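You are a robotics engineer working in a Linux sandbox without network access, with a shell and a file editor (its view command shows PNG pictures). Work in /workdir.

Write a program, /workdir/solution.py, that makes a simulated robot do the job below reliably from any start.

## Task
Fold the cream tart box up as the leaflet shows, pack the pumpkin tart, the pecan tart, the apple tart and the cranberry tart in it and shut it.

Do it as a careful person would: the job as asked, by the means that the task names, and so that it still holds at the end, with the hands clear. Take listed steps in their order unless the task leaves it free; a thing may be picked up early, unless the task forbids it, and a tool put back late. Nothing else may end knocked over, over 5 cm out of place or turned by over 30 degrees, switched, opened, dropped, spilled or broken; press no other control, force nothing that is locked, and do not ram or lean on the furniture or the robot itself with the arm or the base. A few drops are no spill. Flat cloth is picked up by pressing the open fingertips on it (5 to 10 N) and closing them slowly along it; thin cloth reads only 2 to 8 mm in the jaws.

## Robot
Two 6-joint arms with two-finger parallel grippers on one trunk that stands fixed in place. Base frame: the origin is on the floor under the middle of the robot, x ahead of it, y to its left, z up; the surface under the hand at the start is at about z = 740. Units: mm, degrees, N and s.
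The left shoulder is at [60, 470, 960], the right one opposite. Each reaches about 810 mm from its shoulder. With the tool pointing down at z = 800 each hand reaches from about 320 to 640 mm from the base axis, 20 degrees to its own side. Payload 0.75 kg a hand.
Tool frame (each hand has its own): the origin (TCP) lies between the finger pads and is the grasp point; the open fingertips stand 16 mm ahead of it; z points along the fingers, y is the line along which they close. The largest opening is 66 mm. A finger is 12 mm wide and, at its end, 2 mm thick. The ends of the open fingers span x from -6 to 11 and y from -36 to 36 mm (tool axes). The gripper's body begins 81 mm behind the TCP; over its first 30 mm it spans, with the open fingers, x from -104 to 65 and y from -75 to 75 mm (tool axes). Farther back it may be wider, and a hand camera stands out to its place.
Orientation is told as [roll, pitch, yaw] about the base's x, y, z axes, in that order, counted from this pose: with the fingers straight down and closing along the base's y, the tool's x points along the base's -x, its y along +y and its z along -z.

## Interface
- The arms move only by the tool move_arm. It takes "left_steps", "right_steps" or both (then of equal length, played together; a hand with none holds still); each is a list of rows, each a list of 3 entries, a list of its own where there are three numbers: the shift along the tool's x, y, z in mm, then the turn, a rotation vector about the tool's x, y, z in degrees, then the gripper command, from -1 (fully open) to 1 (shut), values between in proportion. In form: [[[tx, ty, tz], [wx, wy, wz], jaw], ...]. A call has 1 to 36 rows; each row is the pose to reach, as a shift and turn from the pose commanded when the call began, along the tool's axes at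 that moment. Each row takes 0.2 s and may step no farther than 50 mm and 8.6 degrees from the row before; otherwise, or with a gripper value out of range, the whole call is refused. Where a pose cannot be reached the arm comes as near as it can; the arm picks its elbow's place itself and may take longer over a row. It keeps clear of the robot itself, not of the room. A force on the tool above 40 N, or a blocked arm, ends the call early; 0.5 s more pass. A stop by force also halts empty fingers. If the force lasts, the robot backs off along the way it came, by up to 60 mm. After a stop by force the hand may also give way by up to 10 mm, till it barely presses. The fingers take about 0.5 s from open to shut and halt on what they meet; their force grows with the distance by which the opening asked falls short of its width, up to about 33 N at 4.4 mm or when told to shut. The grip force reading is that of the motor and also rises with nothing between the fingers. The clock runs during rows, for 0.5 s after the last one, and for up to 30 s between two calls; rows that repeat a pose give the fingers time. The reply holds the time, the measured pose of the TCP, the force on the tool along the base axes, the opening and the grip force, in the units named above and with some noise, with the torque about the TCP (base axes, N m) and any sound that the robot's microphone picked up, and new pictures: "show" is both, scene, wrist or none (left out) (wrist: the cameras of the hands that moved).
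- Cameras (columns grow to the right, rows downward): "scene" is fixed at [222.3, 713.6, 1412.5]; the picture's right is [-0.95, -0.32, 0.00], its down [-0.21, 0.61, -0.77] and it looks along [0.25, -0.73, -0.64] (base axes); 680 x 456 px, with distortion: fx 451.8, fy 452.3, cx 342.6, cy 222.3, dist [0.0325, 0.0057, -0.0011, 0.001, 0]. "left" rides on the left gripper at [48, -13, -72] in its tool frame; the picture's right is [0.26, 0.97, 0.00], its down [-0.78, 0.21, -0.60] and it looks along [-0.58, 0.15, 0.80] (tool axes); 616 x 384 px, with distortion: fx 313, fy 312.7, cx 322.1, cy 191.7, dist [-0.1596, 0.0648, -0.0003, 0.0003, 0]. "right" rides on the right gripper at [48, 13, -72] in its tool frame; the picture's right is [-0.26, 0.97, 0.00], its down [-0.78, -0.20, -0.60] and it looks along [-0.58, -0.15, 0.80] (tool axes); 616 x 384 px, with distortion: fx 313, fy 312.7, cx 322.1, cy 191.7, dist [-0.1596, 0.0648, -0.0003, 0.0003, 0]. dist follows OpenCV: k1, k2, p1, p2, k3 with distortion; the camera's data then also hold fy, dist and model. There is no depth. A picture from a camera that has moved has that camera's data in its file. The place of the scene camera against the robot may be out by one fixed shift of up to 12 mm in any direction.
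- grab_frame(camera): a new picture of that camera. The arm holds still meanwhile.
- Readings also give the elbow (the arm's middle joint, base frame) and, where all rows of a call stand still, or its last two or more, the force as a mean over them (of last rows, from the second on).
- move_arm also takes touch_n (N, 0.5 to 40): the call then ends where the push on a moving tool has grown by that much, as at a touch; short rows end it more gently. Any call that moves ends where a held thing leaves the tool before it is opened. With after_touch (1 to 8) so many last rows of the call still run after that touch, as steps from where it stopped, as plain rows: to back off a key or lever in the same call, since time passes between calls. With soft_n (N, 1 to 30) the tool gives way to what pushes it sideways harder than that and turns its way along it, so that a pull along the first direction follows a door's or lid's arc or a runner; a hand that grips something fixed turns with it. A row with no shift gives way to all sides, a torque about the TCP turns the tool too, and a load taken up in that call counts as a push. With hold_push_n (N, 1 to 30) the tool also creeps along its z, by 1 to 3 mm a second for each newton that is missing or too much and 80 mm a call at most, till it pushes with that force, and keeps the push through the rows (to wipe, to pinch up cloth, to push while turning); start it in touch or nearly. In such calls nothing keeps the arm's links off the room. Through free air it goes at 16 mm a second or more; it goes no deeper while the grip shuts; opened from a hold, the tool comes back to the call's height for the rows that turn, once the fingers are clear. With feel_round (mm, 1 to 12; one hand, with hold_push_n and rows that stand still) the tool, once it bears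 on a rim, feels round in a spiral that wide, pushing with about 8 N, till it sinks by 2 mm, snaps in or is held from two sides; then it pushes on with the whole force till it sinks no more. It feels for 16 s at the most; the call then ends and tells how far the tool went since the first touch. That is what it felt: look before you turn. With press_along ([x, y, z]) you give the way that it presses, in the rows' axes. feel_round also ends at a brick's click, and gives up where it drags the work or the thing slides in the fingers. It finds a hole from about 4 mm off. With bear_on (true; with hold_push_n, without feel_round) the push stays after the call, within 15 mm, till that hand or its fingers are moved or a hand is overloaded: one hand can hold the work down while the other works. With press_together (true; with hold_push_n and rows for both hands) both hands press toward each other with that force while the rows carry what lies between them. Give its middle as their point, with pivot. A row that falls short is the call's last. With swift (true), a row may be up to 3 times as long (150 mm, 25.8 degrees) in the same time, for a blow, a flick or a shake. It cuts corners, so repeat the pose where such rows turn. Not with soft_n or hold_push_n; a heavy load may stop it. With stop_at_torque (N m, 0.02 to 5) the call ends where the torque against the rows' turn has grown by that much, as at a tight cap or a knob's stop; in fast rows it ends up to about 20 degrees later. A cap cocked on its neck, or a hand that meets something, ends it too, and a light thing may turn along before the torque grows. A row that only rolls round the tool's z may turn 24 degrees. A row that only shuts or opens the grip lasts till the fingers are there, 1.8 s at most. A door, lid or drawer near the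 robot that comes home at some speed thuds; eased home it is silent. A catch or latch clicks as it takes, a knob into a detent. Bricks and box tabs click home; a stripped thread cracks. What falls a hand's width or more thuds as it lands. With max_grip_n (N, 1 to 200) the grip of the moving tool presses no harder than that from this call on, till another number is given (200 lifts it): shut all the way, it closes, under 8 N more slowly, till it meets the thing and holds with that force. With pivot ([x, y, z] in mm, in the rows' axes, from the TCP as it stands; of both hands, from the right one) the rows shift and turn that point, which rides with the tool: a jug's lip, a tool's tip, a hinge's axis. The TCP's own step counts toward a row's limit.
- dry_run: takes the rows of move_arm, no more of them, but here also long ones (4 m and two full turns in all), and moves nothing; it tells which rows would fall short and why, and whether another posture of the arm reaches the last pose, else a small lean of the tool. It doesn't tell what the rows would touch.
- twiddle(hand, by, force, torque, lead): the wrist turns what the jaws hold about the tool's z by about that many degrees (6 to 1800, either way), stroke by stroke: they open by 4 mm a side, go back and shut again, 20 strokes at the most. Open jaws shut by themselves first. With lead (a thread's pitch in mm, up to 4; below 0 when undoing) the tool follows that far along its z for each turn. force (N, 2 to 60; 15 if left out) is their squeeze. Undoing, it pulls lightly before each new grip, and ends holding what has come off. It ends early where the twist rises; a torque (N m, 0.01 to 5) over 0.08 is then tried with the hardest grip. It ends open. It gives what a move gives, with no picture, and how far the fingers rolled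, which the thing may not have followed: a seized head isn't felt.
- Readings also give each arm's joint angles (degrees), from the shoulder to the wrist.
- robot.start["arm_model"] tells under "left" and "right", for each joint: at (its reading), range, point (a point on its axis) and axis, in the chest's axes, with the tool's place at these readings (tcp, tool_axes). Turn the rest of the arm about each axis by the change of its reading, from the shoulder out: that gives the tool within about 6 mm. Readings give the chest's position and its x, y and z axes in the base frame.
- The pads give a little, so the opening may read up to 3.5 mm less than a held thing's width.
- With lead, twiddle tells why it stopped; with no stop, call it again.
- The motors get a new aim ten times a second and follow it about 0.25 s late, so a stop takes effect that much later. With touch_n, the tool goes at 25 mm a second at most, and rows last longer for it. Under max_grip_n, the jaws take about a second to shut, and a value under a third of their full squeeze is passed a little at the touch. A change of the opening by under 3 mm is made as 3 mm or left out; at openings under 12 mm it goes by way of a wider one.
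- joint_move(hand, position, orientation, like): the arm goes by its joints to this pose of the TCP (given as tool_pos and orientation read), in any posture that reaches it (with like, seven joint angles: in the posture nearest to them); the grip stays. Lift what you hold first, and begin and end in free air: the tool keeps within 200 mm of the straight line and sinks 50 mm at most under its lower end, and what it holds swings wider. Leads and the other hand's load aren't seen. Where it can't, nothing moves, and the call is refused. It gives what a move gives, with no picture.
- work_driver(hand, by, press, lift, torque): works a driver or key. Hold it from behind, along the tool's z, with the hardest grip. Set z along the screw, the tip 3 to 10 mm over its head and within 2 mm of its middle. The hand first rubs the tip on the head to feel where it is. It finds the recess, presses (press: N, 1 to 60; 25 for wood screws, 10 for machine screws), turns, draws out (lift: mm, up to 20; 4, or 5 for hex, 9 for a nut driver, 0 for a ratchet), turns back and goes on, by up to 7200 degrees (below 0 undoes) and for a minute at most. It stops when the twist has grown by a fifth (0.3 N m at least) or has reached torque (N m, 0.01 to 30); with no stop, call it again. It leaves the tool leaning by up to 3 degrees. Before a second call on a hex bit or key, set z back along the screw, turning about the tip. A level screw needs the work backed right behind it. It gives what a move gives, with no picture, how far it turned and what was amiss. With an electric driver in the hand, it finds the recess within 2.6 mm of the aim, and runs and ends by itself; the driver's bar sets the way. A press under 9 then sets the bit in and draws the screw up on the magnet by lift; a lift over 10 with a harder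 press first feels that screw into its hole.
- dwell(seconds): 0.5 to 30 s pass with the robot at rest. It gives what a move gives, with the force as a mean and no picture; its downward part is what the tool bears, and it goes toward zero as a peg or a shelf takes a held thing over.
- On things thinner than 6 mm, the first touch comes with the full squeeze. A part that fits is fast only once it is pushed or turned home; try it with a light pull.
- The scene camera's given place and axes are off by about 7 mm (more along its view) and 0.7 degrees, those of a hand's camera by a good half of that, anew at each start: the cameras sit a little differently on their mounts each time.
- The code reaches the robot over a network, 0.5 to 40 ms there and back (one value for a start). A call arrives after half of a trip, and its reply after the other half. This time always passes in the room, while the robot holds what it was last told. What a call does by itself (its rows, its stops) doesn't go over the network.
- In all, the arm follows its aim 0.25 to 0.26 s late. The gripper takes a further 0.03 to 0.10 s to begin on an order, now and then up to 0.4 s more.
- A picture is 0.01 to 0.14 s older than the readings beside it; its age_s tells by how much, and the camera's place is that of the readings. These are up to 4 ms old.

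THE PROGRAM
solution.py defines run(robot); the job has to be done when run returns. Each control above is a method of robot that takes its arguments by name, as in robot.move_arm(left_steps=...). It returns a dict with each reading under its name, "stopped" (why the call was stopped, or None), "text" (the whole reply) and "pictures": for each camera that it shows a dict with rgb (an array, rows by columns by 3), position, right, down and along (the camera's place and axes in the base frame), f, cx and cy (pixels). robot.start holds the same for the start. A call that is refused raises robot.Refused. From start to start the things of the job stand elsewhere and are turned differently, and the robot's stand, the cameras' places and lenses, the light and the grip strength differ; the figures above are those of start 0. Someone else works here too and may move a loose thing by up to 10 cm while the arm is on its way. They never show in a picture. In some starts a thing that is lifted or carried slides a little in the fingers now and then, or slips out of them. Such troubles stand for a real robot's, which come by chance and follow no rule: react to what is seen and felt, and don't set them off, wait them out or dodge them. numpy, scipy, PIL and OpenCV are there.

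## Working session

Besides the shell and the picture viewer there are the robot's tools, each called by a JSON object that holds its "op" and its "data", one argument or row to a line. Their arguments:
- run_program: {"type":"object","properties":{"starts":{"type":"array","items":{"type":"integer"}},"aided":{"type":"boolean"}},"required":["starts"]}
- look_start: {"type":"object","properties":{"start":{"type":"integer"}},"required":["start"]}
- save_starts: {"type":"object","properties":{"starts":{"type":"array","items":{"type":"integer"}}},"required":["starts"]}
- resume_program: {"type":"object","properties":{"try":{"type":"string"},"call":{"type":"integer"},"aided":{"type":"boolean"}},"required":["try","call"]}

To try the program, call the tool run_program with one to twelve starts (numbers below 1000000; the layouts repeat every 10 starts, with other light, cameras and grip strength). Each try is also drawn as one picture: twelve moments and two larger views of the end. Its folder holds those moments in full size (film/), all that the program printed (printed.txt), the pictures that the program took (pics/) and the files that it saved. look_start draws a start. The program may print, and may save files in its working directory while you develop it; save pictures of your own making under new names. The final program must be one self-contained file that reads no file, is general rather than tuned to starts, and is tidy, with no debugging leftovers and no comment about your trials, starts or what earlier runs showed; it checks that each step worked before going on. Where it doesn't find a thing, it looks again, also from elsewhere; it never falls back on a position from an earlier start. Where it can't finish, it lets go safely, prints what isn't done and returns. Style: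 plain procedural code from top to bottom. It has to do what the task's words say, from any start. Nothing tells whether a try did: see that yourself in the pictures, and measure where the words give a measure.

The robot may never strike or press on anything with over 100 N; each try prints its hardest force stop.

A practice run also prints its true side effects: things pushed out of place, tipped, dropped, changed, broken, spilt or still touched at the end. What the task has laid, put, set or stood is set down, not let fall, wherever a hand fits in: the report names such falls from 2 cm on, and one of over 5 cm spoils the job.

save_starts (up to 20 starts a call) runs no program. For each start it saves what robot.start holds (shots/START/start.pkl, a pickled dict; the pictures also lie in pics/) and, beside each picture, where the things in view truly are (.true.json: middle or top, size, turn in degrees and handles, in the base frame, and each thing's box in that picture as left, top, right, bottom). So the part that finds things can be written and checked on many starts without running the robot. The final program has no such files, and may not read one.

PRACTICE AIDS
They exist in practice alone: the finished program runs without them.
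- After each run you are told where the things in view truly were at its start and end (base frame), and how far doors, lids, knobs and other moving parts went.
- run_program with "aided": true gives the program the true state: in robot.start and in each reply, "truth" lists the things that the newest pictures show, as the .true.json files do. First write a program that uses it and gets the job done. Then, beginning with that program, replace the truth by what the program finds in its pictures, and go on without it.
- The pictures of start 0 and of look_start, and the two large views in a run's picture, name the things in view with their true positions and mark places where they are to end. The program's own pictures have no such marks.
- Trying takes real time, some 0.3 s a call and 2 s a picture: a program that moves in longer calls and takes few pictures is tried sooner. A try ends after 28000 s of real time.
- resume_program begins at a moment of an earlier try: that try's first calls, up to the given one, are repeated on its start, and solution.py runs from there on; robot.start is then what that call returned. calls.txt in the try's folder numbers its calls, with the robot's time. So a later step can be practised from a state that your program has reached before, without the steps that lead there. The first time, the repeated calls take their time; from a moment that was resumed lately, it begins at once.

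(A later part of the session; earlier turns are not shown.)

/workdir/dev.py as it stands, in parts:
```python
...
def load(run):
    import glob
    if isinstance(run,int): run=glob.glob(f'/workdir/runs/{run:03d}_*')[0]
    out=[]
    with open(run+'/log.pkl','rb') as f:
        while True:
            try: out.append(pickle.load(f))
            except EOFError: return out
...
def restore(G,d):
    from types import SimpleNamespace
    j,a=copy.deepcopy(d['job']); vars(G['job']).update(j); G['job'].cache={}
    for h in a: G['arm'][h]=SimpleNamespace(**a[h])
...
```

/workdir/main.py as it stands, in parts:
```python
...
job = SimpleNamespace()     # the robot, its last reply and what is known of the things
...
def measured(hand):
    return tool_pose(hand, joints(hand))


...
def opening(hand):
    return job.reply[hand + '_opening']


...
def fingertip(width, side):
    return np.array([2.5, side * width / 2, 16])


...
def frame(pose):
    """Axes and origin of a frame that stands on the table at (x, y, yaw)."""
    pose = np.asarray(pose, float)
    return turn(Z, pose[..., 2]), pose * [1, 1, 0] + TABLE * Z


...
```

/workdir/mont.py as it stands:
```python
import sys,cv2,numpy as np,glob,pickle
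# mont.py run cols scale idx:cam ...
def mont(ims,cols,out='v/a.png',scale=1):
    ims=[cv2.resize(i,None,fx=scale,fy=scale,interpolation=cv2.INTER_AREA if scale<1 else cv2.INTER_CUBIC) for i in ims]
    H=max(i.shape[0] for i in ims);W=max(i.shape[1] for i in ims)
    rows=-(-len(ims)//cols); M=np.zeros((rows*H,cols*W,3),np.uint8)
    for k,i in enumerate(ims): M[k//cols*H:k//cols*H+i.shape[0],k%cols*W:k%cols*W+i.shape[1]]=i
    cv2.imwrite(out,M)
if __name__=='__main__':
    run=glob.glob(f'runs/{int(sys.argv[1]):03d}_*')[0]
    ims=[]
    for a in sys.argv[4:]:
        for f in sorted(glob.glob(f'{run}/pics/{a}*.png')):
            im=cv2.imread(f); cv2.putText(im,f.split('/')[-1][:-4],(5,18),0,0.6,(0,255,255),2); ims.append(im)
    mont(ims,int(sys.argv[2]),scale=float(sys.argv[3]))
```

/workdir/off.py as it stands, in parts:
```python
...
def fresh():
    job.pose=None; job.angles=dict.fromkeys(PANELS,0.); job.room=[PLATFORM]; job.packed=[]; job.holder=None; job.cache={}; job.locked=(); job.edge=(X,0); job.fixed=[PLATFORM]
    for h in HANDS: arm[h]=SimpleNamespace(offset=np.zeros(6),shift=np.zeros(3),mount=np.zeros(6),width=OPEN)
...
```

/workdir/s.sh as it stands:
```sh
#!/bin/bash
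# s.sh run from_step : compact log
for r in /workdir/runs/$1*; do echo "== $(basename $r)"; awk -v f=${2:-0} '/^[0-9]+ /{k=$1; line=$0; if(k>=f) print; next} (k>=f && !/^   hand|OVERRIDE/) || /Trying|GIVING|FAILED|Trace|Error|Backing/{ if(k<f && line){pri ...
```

```bash
cd /workdir && for s in 20 22 28 25; do ./s.sh 084_start$s 8 190 | head -32; done; cat dev.py | head -120
```

```text
== 084_start20
8 lift the inner wall n 379 t 649
   look 2 [379.1 127.9 -16.9] err [ 0.  -1.6  0.1] WT 9/9 IW 7/5 RBE 90/91 n 406
9 fold the front wall n 406 t 694
      hold [ 0.1  1.3 -0.3] FW 45 WT 15 n 421
   look 2 [378.5 128.7 -16.7] err [ 1.4 -0.8  0.3] FW 45/45 WT 23/15 IW -2/7 n 433
      hold [ 1.7  1.3 -0.4] WT 16 IW 7 n 450
   look 2 [378.6 129.8 -16.7] err [1.5 0.4 0.3] FW 48/48 n 463
      hold [0.7 0.8 0.6] WT 18 IW 7 n 481
   look 2 [376.9 129.4 -16.6] err [ 0.8 -0.  -0.7] FW 51/49 IW -3/7 n 494
GIVING UP too many tries
calls 499 robot s 869.0 real s 1526 cpu 141 07:09:52
== 084_start22
8 lift the inner wall n 353 t 585
      hold [-0.4  2.3 -0.1] WT 28 IW 27 n 371
   look 2 [400.  126.8 -18.4] err [ 0.5  0.2 -0.1] WT 10/12 IW 10/9 RFE 86/86 n 382
9 fold the front wall n 382 t 634
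      hold [-0.8 -0.7  0. ] FW 45 WT 14 n 397
   look 2 [400.1 127.8 -18.4] err [ 0.6  1.2 -0.1] FW 45/45 WT 25/14 IW -2/11! RFE 89/90 n 409
      hold [-1.4 -1.7 -0.1] FW 65 WT 17 n 425
   look 2 [400.5 128.1 -18.3] err [ 1.1  1.5 -0. ] FW 49/48 WT 44/14! IW -25/11! n 437
      hold [-1.1 -0.9  0.9] FW 65 n 453
   look 2 [399.7 129.6 -18.2] err [0.3 2.  0.1] WT 37/15! IW -13/12! n 465
GIVING UP too many tries
calls 470 robot s 795.4 real s 1442 cpu 117 07:10:16
== 084_start28
8 lift the inner wall n 417 t 663
   look 2 [341.2 146.3   5.4] err [-0.2 -0.3 -0.1] WT 5/0 IW -6/-0 n 444
   look 4 [393.2 368.8   9.2] err [ 1.8 -2.3 -0.3] FW -2/0 WT 10/1 IW 13/20 LFE 85/82 RS 86/88 RFE 79/76 n 476
9 fold the front wall n 476 t 758
   carry [393.2 368.8   9.2] [360. 125.  18.] n 476
   look 2 [359.4 126.4  17.9] err [-0.3  0.6 -0.6]  n 496
      hold [-0.7  1.4  0.7] WT 1 IW 21 n 513
   look 2 [361.2 125.6  18. ] err [ 1.5 -0.2 -0.6] WT 36/1! IW -24/21! n 528
      hold [-0.4  1.3  0.8]  n 546
   look 2 [360.1 124.5  18. ] err [-0.6 -0.3 -0.6] WT 23/1! IW -2/21! n 562
      hold [-0.7  1.3  0.5]  n 579
   look 2 [361.7 124.3  18. ] err [ 1.  -0.5 -0.6] WT 30/1! IW -10/21! n 595
GIVING UP too many tries
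calls 600 robot s 991.6 real s 1680 cpu 138 07:09:52
== 084_start25
8 lift the inner wall n 394 t 631
   carry [359.9   1.5 -18. ] [320. 125.   6.] n 394
   look 2 [319.8 123.2   6. ] err [-0.6 -0.  -0.7]  n 411
   look 2 [319.6 134.9   6.3] err [ 0.3 -0.4 -0.4] WT 9/2 IW 11/18 RFE 84/82 n 437
9 fold the front wall n 437 t 701
      hold [1.  0.4 0.4] FW 56 WT 80 IW 18 LS 81 LFE 81 n 455
   look 3 [318.4 135.7   6.5] err [-0.8  0.5 -0.2] FW 39/38 WT 50/44 IW 14/20 LS 80/80 LFE 79/78 RFE 87/87 n 475
      hold [ 0.7 -0.8  0.3] FW 7 WT 29 n 491
   look 2 [318.7 136.5   6.4] err [ 0.5  1.2 -0.2] FW 20/20 WT 51/34! IW -6/14! n 506
      hold [ 0.1 -0.9  0.2] FW 42 WT 97 IW 22 LS 91 LFE 88 RS 91 n 522
   look 4 [318.6 136.    6.5] err [-0.7  0.7 -0.1] FW 27/26 WT 67/56 IW 5/20! LS 89/90 LFE 78/87! RS 90/91 n 544
10 roll the inner wall in and lock it n 544 t 899
   carry [318.6 136.    6.5] [320. 100.  -6.] n 544
   look 4 [319.   99.4  -6.2] err [-0.6  1.1  0.1] WT 61/56 IW 14/20 LFE 76/87! n 570
      rolled [-1.2  0.9  0.8] FW 89 WT 98 IW 61 n 590
      clicks 2 n 615
   look 4 [312.6  98.6  -6.3] err [-0.1  1.4  0. ] FW 90/90 WT 91/80 IW 88/99 LFE 100/90! RFE 95/90! n 637
11 lift the lid flap n 637 t 1036
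   look 4 [311.   87.2  -6.4] err [-0.8  1.1 -0.1] WT 86/80 IW 93/99 LF 5/5 LFE 90/90 RFE 90/90 n 671
      hold [  1.5 -11.9   1.2] WT 80 IW 99 LF 44 n 689
   look 4 [310.2  75.8  -6.5] err [-0.8  1.6 -0.2] LF 21/20 n 707
12 fold the back wall n 707 t 1147
   carry [310.2  75.8  -6.5] [320. 100.  -6.] n 707
   look 3 [319.8 101.7  -6.1] err [ 0.2  0.4 -0.8]  n 729
      hold [ 0.5 -2.1  0.7] BW 90 L 32 n 745
   look 2 [318.9  99.9  -6. ] err [ 0.3  0.6 -0.6] BW 42/41 L 13/13 n 758
13 fold the left lid wing n 758 t 1230
      hold [ 0.8 -1.9  0.7] L 8 LF -17 LLW 154 n 778
   look 4 [318.6 100.   -5.8] err [-0.   0.7 -0.5] LF -4/-3 LLW 85/84 n 801
14 fold the right lid wing n 801 t 1298
   carry [318.6 100.   -5.8] [380.  25.  18.] n 801
# development wrapper: logs all calls; not part of the final program
import sys, pickle, copy, time, traceback, numpy as np
np.set_printoptions(suppress=True,precision=1,linewidth=170)
class Proxy:
    def __init__(s,robot,G,n=0):
        s.r=robot; s.G=G; s.start=robot.start; s.Refused=robot.Refused; s.n=n; s.tag=''; s.things={}; s.fresh=set()
        s.f=open('log.pkl','wb'); s.note(robot.start,'start',{}); s.t0=time.time()
    def note(s,r,name,kw):
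        if r.get('truth'):
            s.fresh={t['name'] for t in r['truth']}
            for t in r['truth']: s.things[t['name']]=t
        job=s.G['job']; d=dict(n=s.n,call=name,kw=kw,tag=s.tag,r=r)
        if r.get('pictures'): d['job']=s.snap(); d['things']=copy.deepcopy(s.things)
        pickle.dump(d,s.f); s.f.flush()
    def snap(s,full=False):
        return copy.deepcopy(({k:v for k,v in vars(s.G['job']).items() if k not in ('robot','reply','cache')+(() if full else ('first_views',))},{h:vars(a) for h,a in s.G['arm'].items()}))
    def mark(s,name):
        d=dict(n=s.n,call='mark',tag=name,job=s.snap(name=='surveyed'),things=copy.deepcopy(s.things),r={}); pickle.dump(d,s.f); s.f.flush()
        if name.startswith('step'):
            with open('marks.pkl','ab') as f: pickle.dump(dict(d,key=key(s.G['job'].reply)),f)
        if name=='surveyed': pickle.dump(d,open('surveyed.pkl','wb'))
    def __getattr__(s,name):
        def call(**kw):
            r=getattr(s.r,name)(**kw); s.n+=1; s.note(r,name,kw); return r
        return call
def load(run):
    import glob
    if isinstance(run,int): run=glob.glob(f'/workdir/runs/{run:03d}_*')[0]
    out=[]
    with open(run+'/log.pkl','rb') as f:
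        while True:
            try: out.append(pickle.load(f))
            except EOFError: return out
def key(r): return np.r_[r['time_s']/10,r['left_tool_pos'],r['right_tool_pos'],r['left_orientation'],r['right_orientation']]
def stream(path):
    with open(path,'rb') as f:
        while True:
            try: yield pickle.load(f)
            except (EOFError,pickle.UnpicklingError): return
def find_mark(start):
    import glob
    best=(1e9,None,None)
    for p in sorted(glob.glob('/workdir/runs/*/marks.pkl'))[::-1]:
        for d in stream(p):
            e=np.abs(d['key']-key(start)).max()
            if e<best[0]: best=(e,d,p)
        if best[0]<0.25: break
    print('resumed',best[2],best[1]['tag'],best[1]['n'],'off %.2f'%best[0])
    return best[1],pickle.load(open(best[2].replace('marks','surveyed'),'rb'))
def restore(G,d):
    from types import SimpleNamespace
    j,a=copy.deepcopy(d['job']); vars(G['job']).update(j); G['job'].cache={}
    for h in a: G['arm'][h]=SimpleNamespace(**a[h])
def guarded(f,G):
    def run(robot):
        sys.stdout=open('out.txt','w',buffering=1)
        t=time.time(); c=time.process_time(); P=Proxy(robot,G)
        try: f(P)
        except Exception: traceback.print_exc(file=sys.stdout)
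        print('calls',P.n,'robot s',G['job'].reply['time_s'],'real s %.0f cpu %.0f'%(time.time()-t,time.process_time()-c),time.strftime('%H:%M:%S',time.gmtime(t)))
    return run
```

```bash
cd /workdir && cat c.py m.py g.py | head -80; python c.py 084_start20 406 425 | cut -c1-200
```

```text
import dev,numpy as np,sys,glob
# c.py run a b : list calls
L=dev.load(glob.glob(f'runs/{sys.argv[1]}*')[0]); a,b=int(sys.argv[2]),int(sys.argv[3]); f=lambda v:' '.join('%.0f'%x for x in v)
for d in L:
    if not a<=d['n']<=b or d['call']=='mark': continue
    r=d['r']; kw=d['kw']; h=kw.get('hand') or ('left' if 'left_steps' in kw else 'right' if 'right_steps' in kw else None)
    if h: print(d['n'],d['call'][:5],h[0],len(kw.get(h+'_steps',[])),'p',f(r[h+'_tool_pos']),'o',f(r[h+'_orientation']),'F',f(r[h+'_force']),'w %.1f'%r[h+'_opening'],r['stopped'] or '',*[l for l in r['text'].split('\n') if 'heard' in l.lower()])
    elif d['call']=='grab_frame':
        T={t['name']:t for t in r.get('truth') or []}; bx=T.get('cream tart box'); print(d['n'],'photo',kw['camera'],bx and (f(bx['centre']),bx['yaw']))
import sys,cv2,glob,numpy as np,dev
from mont import mont
# m.py run cols scale [call numbers | tags]
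run=glob.glob(f'runs/{sys.argv[1]}*')[0]; cols=int(sys.argv[2]); scale=float(sys.argv[3]); rest=sys.argv[4:]; ims=[]
for d in dev.load(run):
    for c,p in (d['r'].get('pictures') or {}).items():
        if not rest or str(d['n']) in rest or d['tag'] in rest or any('-' in x and int(x.split('-')[0])<=d['n']<=int(x.split('-')[1]) for x in rest):
            im=np.ascontiguousarray(p['rgb'][...,::-1]); cv2.putText(im,f"{d['n']} {c} {d['tag']}",(5,22),0,.8,(0,255,255),2); ims.append(im)
mont(ims,cols,scale=scale); print(len(ims))
from off import *
import sys
# g.py run calls... : overlay of the model as the program had it
L=dev.load(glob.glob(f'runs/{sys.argv[1]}*')[0]); ims=[]; fresh(); dev.restore(vars(M),[x for x in L if x['tag']=='surveyed'][0])
for d in L:
    if 'left_tool_pos' in d['r']: job.reply=d['r']
    if d['r'].get('pictures') and (str(d['n']) in sys.argv[2:] or any('-' in x and int(x.split('-')[0])<=d['n']<=int(x.split('-')[1]) for x in sys.argv[2:])):
        dev.restore(vars(M),d)
        for c,p in d['r']['pictures'].items():
            v=make_view(c,p); v.d=d; x0=state(); x,_=refine([v],x0,x0,box_spread({},2),(7,4,3)); print(d['n'],agreement(v,x).sum(1).round(),(x-x0)[:3].round(1)); ims.append(draw(v,x))
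mont(ims,min(3,len(ims)))
406 photo right ('372 129 742', -17.0)
407 joint r 0 p 321 -63 843 o 30 10 -6 F 3 3 -2 w 66.1 
408 joint l 0 p 382 172 847 o 41 2 159 F -3 2 1 w 65.7 
410 photo left ('372 129 742', -17.0)
411 move_ l 4 p 380 171 778 o 41 2 159 F -0 1 3 w 0.0 
412 move_ l 7 p 379 172 760 o 41 2 159 F -2 0 18 w 0.0 
414 photo right ('370 129 741', -17.0)
415 move_ r 1 p 321 -65 843 o 30 10 -7 F -0 0 -3 w 30.0 
416 move_ r 3 p 321 -63 770 o 30 10 -6 F -0 -1 3 w 30.0 
417 move_ r 6 p 325 -45 762 o 31 11 -6 F -1 -2 1 w 30.0 
418 move_ r 36 p 342 5 833 o 30 10 -6 F 4 4 -2 w 60.8 
419 move_ r 36 p 349 28 787 o 28 11 -6 F 0 1 1 w 60.8 
421 photo scene ('370 129 741', -17.0)
422 move_ r 5 p 346 19 815 o 30 10 -6 F 4 4 -2 w 60.8 
423 move_ r 4 p 346 19 882 o 29 10 -6 F 1 -0 -3 w 60.8 
424 move_ l 2 p 381 170 762 o 42 2 159 F 0 0 -3 w 0.0 
425 move_ l 4 p 378 171 848 o 41 1 159 F -1 -0 -3 w 0.0 
```

```bash
cd /workdir && python m.py 084_start20 3 0.9 406 410 414 421 427-433 && python - <<'E'
import dev,glob,numpy as np
L=dev.load(glob.glob('runs/084_start20')[0])
for d in L:
    if d['n'] in (418,419) and d['call']!='mark': print(d['r']['text'][:900]); 
E
```

```text
6
time_s: 719.3
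left_tool_pos: [379.3, 171.9, 760.3]
left_orientation: [40.8, 1.7, 158.5]
left_force: [-1.9, 1.1, 18.9]
left_wrist_torque: [-0.14, -0.08, 0.08]
left_opening: 0.0
left_finger_force: 24.4
left_joint angles: [25.8, 38.3, 0.0, 107.1, 60.4, 48.4, 136.1]
left_elbow: [270.1, 369.0, 1158.0]
right_tool_pos: [341.6, 5.1, 832.9]
right_orientation: [29.5, 10.1, -6.4]
right_force: [3.8, 4.2, -2.5]
right_wrist_torque: [-0.09, 0.05, 0.04]
right_opening: 60.8
right_finger_force: 0.1
right_joint angles: [51.2, 36.7, 0.0, 85.8, 35.9, 42.1, 36.4]
right_elbow: [202.1, -293.0, 1164.9]
right joints allow a turn about the tool's z of: [140.0, -210.0]
chest position: [-0.1, -0.2, 960.2]
chest axes: [[1.0, 0.0, 0.0002], [0.0, 1.0, 0.0001], [-0.0002, -0.0001, 1.0]]
time_s: 727.0
left_tool_pos: [379.3, 171.9, 760.3]
left_orientation: [40.9, 1.7, 158.5]
left_force: [-1.0, 1.7, 17.2]
left_mean force: [-0.9, 1.03, 17.4]
left_wrist_torque: [-0.12, -0.07, 0.01]
left_opening: 0.0
left_finger_force: 24.4
left_joint angles: [25.7, 38.3, 0.0, 107.1, 60.3, 48.5, 136.2]
left_elbow: [270.1, 369.0, 1158.0]
right_tool_pos: [348.8, 27.5, 786.8]
right_orientation: [27.9, 10.6, -6.5]
right_force: [0.2, 1.2, 0.8]
right_mean force: [0.38, 0.58, 1.25]
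right_wrist_torque: [-0.1, 0.07, 0.08]
right_opening: 60.8
right_finger_force: 0.0
right_joint angles: [52.2, 45.9, 0.0, 77.6, 34.8, 42.1, 38.1]
right_elbow: [216.9, -267.1, 1125.8]
right joints allow a turn about the tool's z of: [130.0, -210.0]
chest position: [-0.1, -0.2, 960.2]
chest axes: [[1.0, 0.0, 0.0002], [0.0, 1.0, 0.0001], [-0.0002, -0.0001, 1.0]]
```

View /workdir/v/a.png

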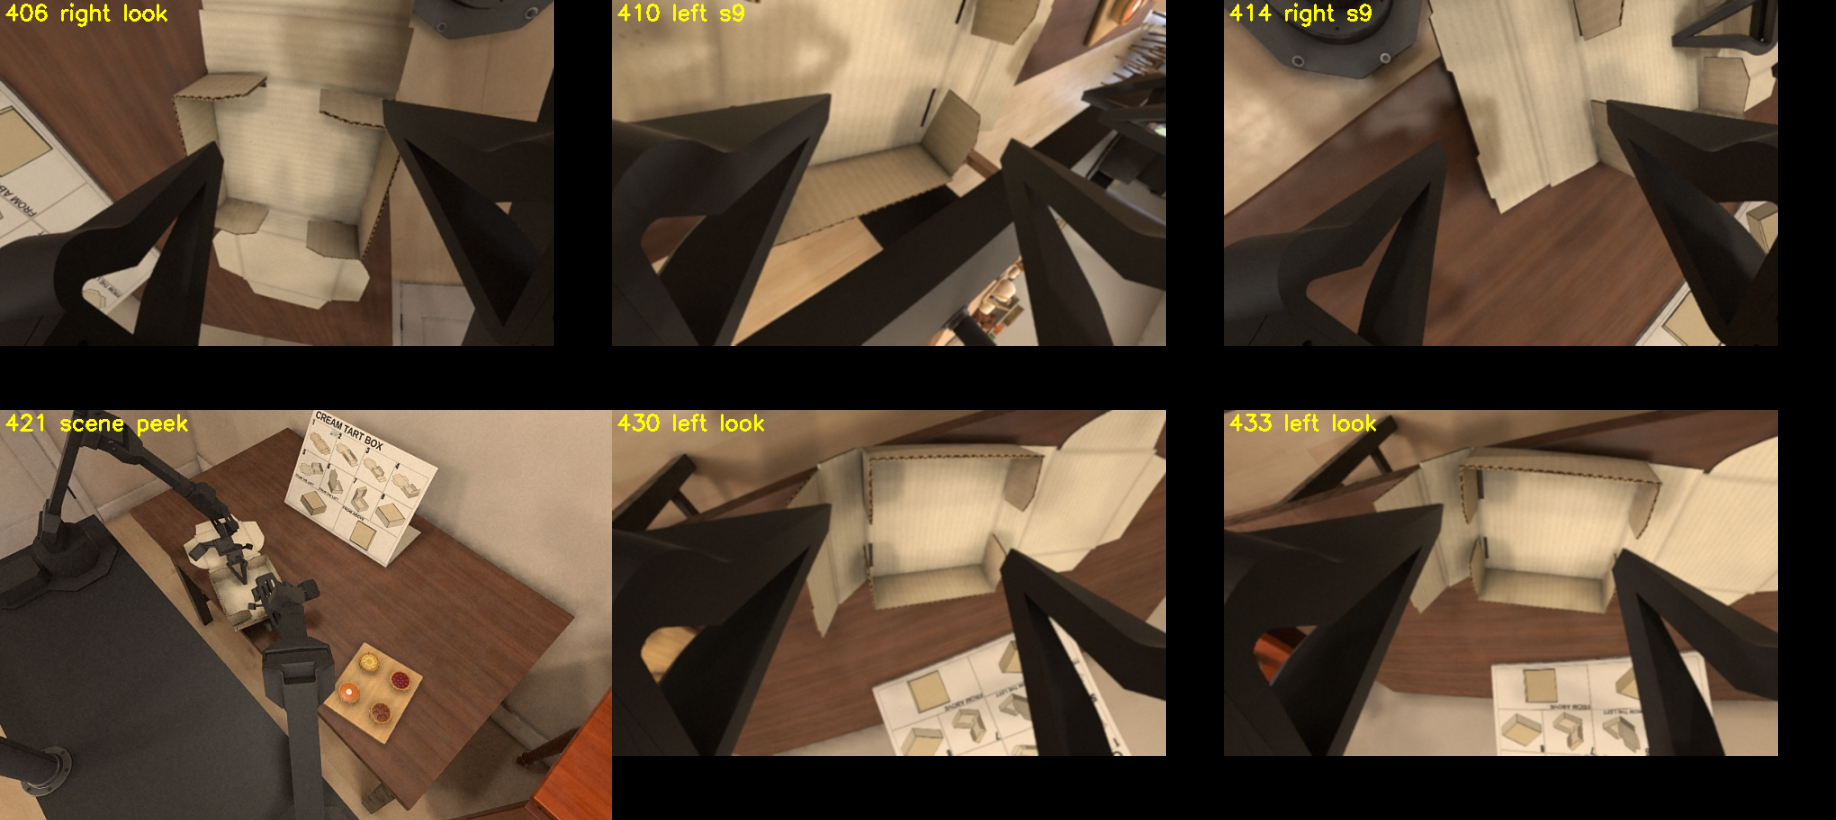

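```bash
cd /workdir && cat t20.py off.py | head -60; grep -A3 "^9 fold" runs/084_start2*/out.txt | grep -v "look\|carry" | cut -c1-140
```

```text
from off import *
import sys
np.set_printoptions(precision=2,suppress=True,linewidth=200)
def at(run,n):
    fresh(); L=dev.load(glob.glob(f'runs/{run}*')[0]); s=[d for d in L if d['tag']=='surveyed'][0]; dev.restore(vars(M),s)
    d=[d for d in L if d['n']==n and 'job' in d and d['call']!='mark'][0]; dev.restore(vars(M),d)
    return L,views_of([e for e in L if e['n']<=n],lambda e:e['n']==n)[0]
if __name__=='__main__':
    L,v=at(sys.argv[1],int(sys.argv[2])); kind=sys.argv[3]
    print(job.tarts[kind],centre_tart([v],kind,job.tarts[kind][:2],8))
    c=colours(v); print('table',np.exp(np.log(cv2.GaussianBlur(v.rgb,(0,0),.8)+5)[0,0]-c[0,0]))
    for r in (9,12,15,22,23.5):
        px=project(v,camera_pose(v,state()),job.tarts[kind]+8.5*Z+r*RING); print(r,np.median(pick_pixels(c,px)@HUE,0),px.mean(0),in_sight(v,camera_pose(v,state()),job.tarts[kind]+8.5*Z+r*RING).mean())
import numpy as np, cv2, dev, glob, pickle, time, copy
import main as M
from main import *
from mont import mont
def fresh():
    job.pose=None; job.angles=dict.fromkeys(PANELS,0.); job.room=[PLATFORM]; job.packed=[]; job.holder=None; job.cache={}; job.locked=(); job.edge=(X,0); job.fixed=[PLATFORM]
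    for h in HANDS: arm[h]=SimpleNamespace(offset=np.zeros(6),shift=np.zeros(3),mount=np.zeros(6),width=OPEN)
def views_of(L,pred=lambda d:True):
    out=[]
    for d in L:
        if 'left_tool_pos' in d['r']: job.reply=d['r']
        for c,p in (d['r'].get('pictures') or {}).items():
            if pred(d): v=make_view(c,p); v.d=d; out.append(v)
    return out
def draw(v,x,without=(),k=1,label=''):
    im=cv2.resize(np.ascontiguousarray(v.rgb[...,::-1]).astype(np.uint8),None,fx=k,fy=k,interpolation=cv2.INTER_CUBIC)
    e=outline_in(v,x,without); o,c=seek_edges(v,e,2)
    for p,cl,cr in zip(e.pixels,c,e.crisp): cv2.circle(im,tuple(np.round(((p+.5)*k-.5)*8).astype(int)),int(8*(1+k/3)),((0,200,0) if cr else (255,128,0)) if cl>.5 else ((0,0,255) if cr else (255,0,255)),-1,cv2.LINE_AA,3)
    cv2.putText(im,f"{v.d['n'] if hasattr(v,'d') else ''} {label}",(5,22),0,.7,(0,255,255),2)
    return im
def truepose(L):
    for d in L:
        for t in d['r'].get('truth') or []:
            if t['name']=='cream tart box': return np.array([*t['centre'][:2],t['yaw']],float)
def truth_of(L):
    T={}
    for d in L:
        for t in d['r'].get('truth') or []: T[t['name']]=t
    return T
runs/084_start20/out.txt:9 fold the front wall n 406 t 694
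runs/084_start20/out.txt-   hand right cost 2.0 clear 18 posture 0 n 406
runs/084_start20/out.txt-      hold [ 0.1  1.3 -0.3] FW 45 WT 15 n 421
--
runs/084_start21/out.txt:9 fold the front wall n 394 t 645
runs/084_start21/out.txt-   hand right cost 2.0 clear 18 posture 0 n 394
runs/084_start21/out.txt-      hold [ 1.   1.1 -0.2] FW 11 WT 107 IW 32 LS 83 n 409
--
runs/084_start22/out.txt:9 fold the front wall n 382 t 634
runs/084_start22/out.txt-   hand right cost 2.0 clear 18 posture 0 n 382
runs/084_start22/out.txt-      hold [-0.8 -0.7  0. ] FW 45 WT 14 n 397
--
runs/084_start24/out.txt:9 fold the front wall n 381 t 621
runs/084_start24/out.txt-   hand right cost 0.0 clear 18 posture 0 n 381
runs/084_start24/out.txt-      hold [ 0.8  1.5 -0.3] WT 105 IW 34 LFE 87 RS 86 n 396
--
runs/084_start25/out.txt:9 fold the front wall n 437 t 701
runs/084_start25/out.txt-   hand right cost 0.0 clear 18 posture 1 n 437
runs/084_start25/out.txt-      hold [1.  0.4 0.4] FW 56 WT 80 IW 18 LS 81 LFE 81 n 455
--
runs/084_start26/out.txt:9 fold the front wall n 514 t 822
runs/084_start26/out.txt-   hand right cost 0.0 clear 18 posture 0 n 534
--
runs/084_start27/out.txt:9 fold the front wall n 414 t 682
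runs/084_start27/out.txt-   hand right cost 0.0 clear 18 posture 0 n 414
runs/084_start27/out.txt-      hold [-0.3  0.2  0.8] WT 110 IW 27 LS 83 n 429
--
runs/084_start28/out.txt:9 fold the front wall n 476 t 758
runs/084_start28/out.txt-   hand right cost 0.0 clear 18 posture 1 n 496
--
runs/084_start29/out.txt:9 fold the front wall n 394 t 646
runs/084_start29/out.txt-   hand right cost 2.0 clear 18 posture 0 n 394
runs/084_start29/out.txt-      hold [ 0.9 -0.8  0.7] FW 45 WT 16 n 409
```

```bash
cd /workdir && cat > t31.py <<'E'
from off import *
import sys
# t31.py run a b : fingertips in the true box frame at the end of each call
np.set_printoptions(precision=0,suppress=True,linewidth=200)
fresh(); L=dev.load(glob.glob(f'runs/{sys.argv[1]}*')[0]); dev.restore(vars(M),[d for d in L if d['tag']=='surveyed'][0]); a,b=int(sys.argv[2]),int(sys.argv[3])
for d in L:
    if 'job' in d: dev.restore(vars(M),d)
    if 'left_tool_pos' in d['r']: job.reply=d['r']
    kw=d.get('kw',{}); h=kw.get('hand') or ('left' if 'left_steps' in kw else 'right' if 'right_steps' in kw else None)
    if a<=d['n']<=b and h:
        Q,t=frame(job.pose); P,R=measured(h); w=opening(h)
        print(d['n'],h[0],len(kw.get(h+'_steps',[])),*sorted([((P+R@fingertip(w,s)-t)@Q) for s in (1,-1)],key=lambda v:v[1]),'F',job.reply[h+'_force']@Q,'w %.1f'%w,'z',np.round(R[:,2]@Q*100),job.reply['stopped'] or '')
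E
python t31.py 084_start20 415 423; python t31.py 084_start22 390 398;  python t31.py 084_start22 419 426; python t31.py 084_start21 403 410; python t31.py 084_start28 506 514
```

```text
415 r 1 [   2. -202.   84.] [   2. -176.   99.] F [-0.  0. -3.] w 30.0 z [-20.  49. -85.] 
416 r 3 [   2. -202.   10.] [   2. -176.   25.] F [-0. -1.  3.] w 30.0 z [-21.  48. -85.] 
417 r 6 [   0. -183.    2.] [   0. -157.   17.] F [-1. -3.  1.] w 30.0 z [-21.  49. -85.] 
418 r 36 [   0. -141.   67.] [  0. -89.  97.] F [ 2.  5. -2.] w 60.8 z [-21.  49. -85.] 
419 r 36 [   0. -118.   21.] [  0. -65.  50.] F [-0.  1.  1.] w 60.8 z [-21.  46. -86.] 
422 r 5 [  -0. -126.   49.] [  0. -74.  80.] F [ 3.  5. -2.] w 60.8 z [-21.  49. -85.] 
423 r 4 [  -1. -126.  117.] [ -0. -74. 147.] F [ 1.  0. -3.] w 60.8 z [-21.  49. -85.] 
391 r 1 [   0. -200.   83.] [   0. -174.   98.] F [-0. -1. -0.] w 29.7 z [-21.  49. -85.] 
392 r 3 [  -2. -202.    8.] [  -2. -176.   23.] F [-2. -2.  2.] w 29.7 z [-21.  49. -85.] 
393 r 5 [  -1. -184.    2.] [  -1. -158.   17.] F [-2. -4.  2.] w 29.7 z [-21.  48. -85.] 
394 r 36 [  -1. -141.   67.] [ -1. -89.  96.] F [ 2.  5. -2.] w 59.4 z [-21.  49. -84.] 
395 r 36 [  -0. -117.   21.] [ -1. -65.  50.] F [0. 1. 1.] w 59.4 z [-22.  47. -86.] 
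398 r 5 [  -0. -126.   49.] [  0. -74.  79.] F [ 3.  6. -3.] w 59.4 z [-21.  49. -85.] 
419 r 1 [  -2. -198.   84.] [  -1. -173.   99.] F [ 0. -1.  1.] w 30.0 z [-21.  50. -84.] 
420 r 3 [  -1. -201.    9.] [  -1. -175.   23.] F [-1. -2.  2.] w 30.0 z [-21.  49. -85.] 
421 r 6 [  -0. -183.    2.] [  -0. -158.   17.] F [-2. -2.  2.] w 30.0 z [-21.  49. -85.] 
422 r 36 [   0. -142.   66.] [  0. -90.  96.] F [ 3.  5. -2.] w 60.2 z [-21.  49. -85.] 
423 r 36 [  -2. -104.   54.] [  0. -53.  85.] F [ -2. -11.  30.] w 59.4 z [-21.  51. -83.] 
426 r 5 [   1. -126.   50.] [  0. -74.  80.] F [ 2.  6. -2.] w 60.2 z [-21.  49. -85.] 
403 r 1 [   1. -199.   83.] [   1. -173.   98.] F [-0. -2.  2.] w 30.0 z [-21.  49. -85.] 
404 r 3 [  -1. -201.    9.] [  -1. -175.   24.] F [0. 0. 1.] w 30.0 z [-21.  49. -85.] 
405 r 6 [   0. -185.    2.] [   0. -159.   17.] F [-2. -5.  2.] w 30.0 z [-21.  48. -85.] 
406 r 36 [   1. -141.   67.] [  1. -89.  96.] F [ 2.  5. -3.] w 59.4 z [-21.  49. -85.] 
407 r 36 [   1. -117.   25.] [  2. -65.  54.] F [-0. -4.  4.] w 59.8 z [-21.  47. -86.] 
410 r 5 [   1. -124.   50.] [  1. -73.  80.] F [ 2.  6. -2.] w 59.2 z [-21.  49. -85.] 
507 r 1 [  -1. -198.   82.] [  -1. -173.   97.] F [-3. -1.  1.] w 29.6 z [  0.  50. -87.] 
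508 r 3 [  -2. -200.    9.] [  -2. -174.   24.] F [1. 0. 2.] w 29.6 z [  0.  50. -86.] 
509 r 6 [  -1. -182.    1.] [  -1. -157.   16.] F [-3. -2.  2.] w 29.6 z [  1.  50. -87.] 
510 r 36 [   0. -140.   67.] [  0. -89.  96.] F [ 5.  2. -1.] w 58.9 z [  0.  50. -86.] 
511 r 36 [  -9. -118.    5.] [ -8. -66.  33.] F [ 6.  4. -2.] w 58.9 z [ -3.  47. -88.] 
514 r 5 [  -1. -125.   51.] [ -1. -74.  80.] F [ 5.  3. -3.] w 58.9 z [ -0.  50. -87.] 
```

```bash
cd /workdir && python t31.py 084_start28 444 470 | cut -c1-140; python c.py 084_start28 444 476 | grep photo; ./s.sh 084_start23 0 170
```

```text
445 l 0 [  -3. -192.   85.] [  -1. -126.   89.] F [-1.  2.  1.] w 66.1 z [   0.    6. -100.] 
448 l 1 [   1. -188.   83.] [   1. -122.   87.] F [ 2. -4.  2.] w 66.1 z [   0.    6. -100.] 
449 l 3 [   3. -189.   13.] [   2. -123.   17.] F [-1.  0.  1.] w 66.1 z [   0.    6. -100.] 
450 l 2 [   3. -189.    2.] [   2. -124.    6.] F [-1.  1.  5.] w 65.8 z [   0.    6. -100.] 
451 l 8 [   3. -190.    2.] [   2. -124.    6.] F [-3.  7. 20.] w 65.5 z [   0.    5. -100.] 
452 l 1 [   3. -189.    2.] [   2. -124.    5.] F [ 1. -3. 22.] w 65.2 z [  -0.    4. -100.] 
453 l 1 [   3. -189.    2.] [   2. -125.    5.] F [-2.  3. 21.] w 64.4 z [  -0.    4. -100.] 
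454 l 7 [   3. -187.   19.] [   2. -125.    5.] F [-0. -1. 26.] w 63.5 z [  1. -22. -98.] 
455 l 2 [   3. -187.   14.] [   2. -124.    5.] F [ 1. -3. 18.] w 63.5 z [  1. -14. -99.] 
456 l 2 [   3. -189.    9.] [   2. -124.    5.] F [ 1. -2. 19.] w 65.0 z [   0.   -6. -100.] 
457 l 2 [   3. -190.    3.] [   2. -124.    5.] F [ 1. -2. 18.] w 65.2 z [   1.    4. -100.] 
458 l 1 [   3. -189.    2.] [   2. -125.    5.] F [-0.  1. 18.] w 64.1 z [   1.    4. -100.] 
459 l 17 [  -3. -161.   43.] [  -3. -131.    8.] F [ 1. -6. 14.] w 46.1 z [  1. -76. -65.] 
460 l 2 [   2. -169.   57.] [   1. -127.    6.] F [-1.  0. -2.] w 66.1 z [  1. -77. -64.] 
461 l 4 [   5. -166.  112.] [   4. -124.   62.] F [ 1. -2. -4.] w 66.1 z [  2. -76. -65.] 
462 l 0 [ -6. 164. 264.] [ 31. 219. 262.] F [ 4. -1.  1.] w 66.1 z [ 25. -22. -94.] 
463 r 0 [ -95. -112.  173.] [-152. -106.  140.] F [-0. -4. -0.] w 65.8 z [ 50.  -6. -87.] 
466 r 0 [ -53. -510.  263.] [ -76. -449.  265.] F [2. 1. 1.] w 65.8 z [ 30.  15. -94.] 
467 l 0 [-101.  -65.  118.] [-63. -13. 134.] F [-1.  4.  1.] w 66.1 z [ 20.  16. -97.] 
470 l 0 [ -5. 164. 265.] [ 32. 218. 262.] F [ 3. -2.  0.] w 66.1 z [ 26. -22. -94.] 
444 photo left ('340 147 742', 5.0)
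447 photo left ('340 147 742', 5.0)
465 photo right ('392 371 742', 9.0)
469 photo left ('392 371 742', 9.0)
473 photo right ('392 371 742', 9.0)
476 photo right ('392 371 742', 9.0)
== 084_start23
   tarts pumpkin [-188.3 -280.4] err [5.7 2.3 0. ] pecan [-241.3 -348.8] err [4.3 1.9 0. ] apple [-113.5 -338.4] err [3.9 2.  0. ] cranberry [-164.1 -407. ] err [4.8 2.4 
0 lift the left side n 75 t 92
   look 2 [421.8 101.1  24.1] err [-0.5 -0.7 -0.6]  n 101
   look 2 [418.7  98.5  23.6] err [ 0.4 -0.2 -0.1]  n 127
   look 2 [415.6  95.   23. ] err [ 0.2  0.4 -0.8]  n 153
GIVING UP too many tries
calls 158 robot s 225.6 real s 442 cpu 26 07:10:16
```

```bash
cd /workdir && python t31.py 084_start23 75 110 | cut -c1-140; python t31.py 084_start20 72 100 | cut -c1-140;  head -5 runs/084_start20/out.txt
```

```text
76 r 0 [-269. -396.  262.] [-272. -330.  265.] F [ 4. -1.  0.] w 66.0 z [ 33.   5. -94.] 
77 l 0 [-136.    1.   88.] [-71.   1.  92.] F [-0.  4. -0.] w 66.0 z [   5.    0. -100.] 
80 l 1 [-136.   -0.   88.] [-70.   0.  92.] F [-1.  4. -0.] w 66.0 z [   5.    0. -100.] 
81 l 3 [-70.   0.  18.] [-136.    0.   15.] F [-0. -1.  2.] w 66.0 z [   5.    0. -100.] 
82 l 2 [-71.  -0.   6.] [-136.   -0.    2.] F [ 1. -1.  1.] w 66.0 z [   5.    0. -100.] 
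83 l 8 [-71.   0.   3.] [-136.    0.   -0.] F [ 1.  0. 20.] w 65.7 z [   5.    0. -100.] 
84 l 1 [-136.    1.   -0.] [-71.   1.   3.] F [ 1. -4. 16.] w 65.7 z [   4.    0. -100.] 
85 l 1 [-70.   1.   3.] [-136.    2.    0.] F [-0. -1. 16.] w 66.0 z [   3.    0. -100.] 
86 l 1 [-71.   1.   3.] [-133.    2.    1.] F [ 1.  0. 18.] w 62.0 z [   3.    0. -100.] 
87 l 7 [-75.   3.   3.] [-114.    3.   12.] F [ 4. -4. 12.] w 40.0 z [-22.   0. -98.] 
88 l 2 [-103.    4.    6.] [-78.   4.   3.] F [ 4. -3. 17.] w 24.8 z [-14.   1. -99.] 
89 l 2 [-142.    2.    6.] [-76.   3.   3.] F [-2.  3. 19.] w 65.4 z [  -6.    1. -100.] 
90 l 2 [-142.    2.    1.] [-76.   3.   3.] F [-3.  4. 24.] w 65.7 z [   3.    1. -100.] 
91 l 1 [-137.    2.    0.] [-76.   3.   2.] F [-2.  5. 22.] w 60.5 z [   3.    1. -100.] 
92 l 13 [-101.    6.   16.] [-83.   6.   4.] F [-0.  2.  5.] w 22.6 z [-55.   1. -83.] 
93 l 2 [-69.  -2.   6.] [-124.   -2.   43.] F [-0.  1. -2.] w 66.0 z [-56.  -0. -83.] 
94 l 4 [-123.   -0.  108.] [-69.   0.  71.] F [-1. -1. -3.] w 66.0 z [-56.   0. -83.] 
95 l 0 [-13. 232. 265.] [ 39. 272. 262.] F [ 2. -2.  1.] w 66.0 z [ 17. -29. -94.] 
96 r 0 [-194.  -48.  127.] [-203.   17.  136.] F [-3. -3.  1.] w 66.0 z [ 46.  18. -87.] 
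99 r 0 [-82. -93. 126.] [-142.  -67.  138.] F [-6. -3.  0.] w 66.0 z [ -9.  24. -97.] 
102 r 0 [-269. -395.  263.] [-272. -329.  265.] F [4. 0. 2.] w 66.0 z [ 34.   5. -94.] 
103 l 0 [-77.   1.  92.] [-143.    2.   88.] F [0. 5. 1.] w 66.0 z [   5.    0. -100.] 
106 l 1 [-71.   1.  91.] [-137.    1.   88.] F [-1.  4. -0.] w 66.0 z [   5.    0. -100.] 
107 l 3 [-70.  -0.  19.] [-136.   -0.   15.] F [ 1. -1.  1.] w 66.0 z [   5.    0. -100.] 
108 l 2 [-71.  -0.   6.] [-137.   -0.    3.] F [-0. -1.  2.] w 66.0 z [   5.    0. -100.] 
109 l 8 [-71.  -0.   3.] [-137.   -0.   -0.] F [-0.  1. 19.] w 65.7 z [   5.    0. -100.] 
110 l 1 [-137.   -0.   -0.] [-71.  -0.   3.] F [ 0. -5. 17.] w 65.7 z [   4.   -0. -100.] 
73 r 0 [ -77. -381.  169.] [-124. -336.  184.] F [-4.  0. -1.] w 66.1 z [-25.   5. -97.] 
76 r 0 [-169. -358.  262.] [-186. -294.  264.] F [ 2. -0.  2.] w 66.1 z [ 32.  12. -94.] 
77 l 0 [-71.  -0.  91.] [-137.    0.   88.] F [-1.  4. -0.] w 66.1 z [  5. -20. -98.] 
80 l 1 [-70.  -1.  91.] [-136.   -1.   88.] F [-2.  3.  1.] w 66.1 z [  5. -21. -98.] 
81 l 3 [-70.  -1.  19.] [-136.   -1.   15.] F [ 1. -0.  2.] w 66.1 z [  6. -21. -98.] 
82 l 2 [-70.  -1.   6.] [-136.   -0.    2.] F [-0.  1.  1.] w 66.1 z [  6. -20. -98.] 
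83 l 8 [-136.   -0.    1.] [-70.   0.   5.] F [-0.  1. 20.] w 65.7 z [  5. -21. -98.] 
84 l 1 [-135.   -0.    1.] [-70.   1.   4.] F [ 1. -4. 17.] w 65.7 z [  4. -21. -98.] 
85 l 1 [-70.   1.   4.] [-136.    1.    1.] F [-1.  0. 20.] w 66.1 z [  4. -21. -98.] 
86 l 1 [-70.   1.   4.] [-132.    2.    2.] F [ 0.  1. 19.] w 61.6 z [  3. -20. -98.] 
87 l 7 [-76.   5.   4.] [-110.    5.   12.] F [ 4. -5. 14.] w 34.2 z [-22. -21. -95.] 
88 l 2 [-96.   6.   6.] [-80.   6.   4.] F [ 3. -3. 14.] w 16.0 z [-13. -20. -97.] 
89 l 2 [-142.    2.    8.] [-77.   3.   4.] F [-3.  6. 27.] w 65.0 z [ -6. -19. -98.] 
90 l 2 [-142.    2.    2.] [-77.   2.   3.] F [-4.  6. 27.] w 65.4 z [  3. -19. -98.] 
91 l 1 [-137.    2.    2.] [-77.   2.   4.] F [-2.  4. 26.] w 60.0 z [  3. -20. -98.] 
92 l 13 [-103.    7.   18.] [-83.   8.   4.] F [ 1. -2.  8.] w 23.6 z [-54. -19. -82.] 
93 l 2 [-68.  -2.   8.] [-123.   -1.   45.] F [ 2. -0. -2.] w 65.7 z [-55. -21. -81.] 
94 l 4 [-68.  -1.  73.] [-122.   -1.  110.] F [ 0. -1. -2.] w 65.7 z [-55. -21. -81.] 
95 l 0 [-48. 309. 265.] [ -6. 359. 262.] F [ 2. -2.  2.] w 65.7 z [ 23. -25. -94.] 
96 r 0 [-136.  -60.  176.] [-192.  -47.  144.] F [-1. -3.  0.] w 66.1 z [ 49. -11. -87.] 
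99 r 0 [-170. -357.  262.] [-187. -293.  265.] F [3. 1. 1.] w 66.1 z [ 31.  12. -94.] 
100 l 0 [-150.    7.  106.] [-95.  21. 138.] F [-1.  8.  0.] w 65.7 z [ 42.  26. -87.] 
   tarts pumpkin [-128.3 -269.5] err [7.8 1.  0. ] pecan [-130.1 -355. ] err [6.3 0.2 0. ] apple [ -33.4 -270.4] err [6.4 0.5 0. ] cranberry [ -33.2 -356.4] err [ 8.  -0.3  0. ] n 75
0 lift the left side n 75 t 91
   hand left cost 4.0 clear 18 posture 0 n 75
   look 2 [426.1  15.6  12.2] err [-0.  -0.9  0.2]  n 102
   drag [426.1  15.6  12.2] [440.  110.   12.2] n 102
```

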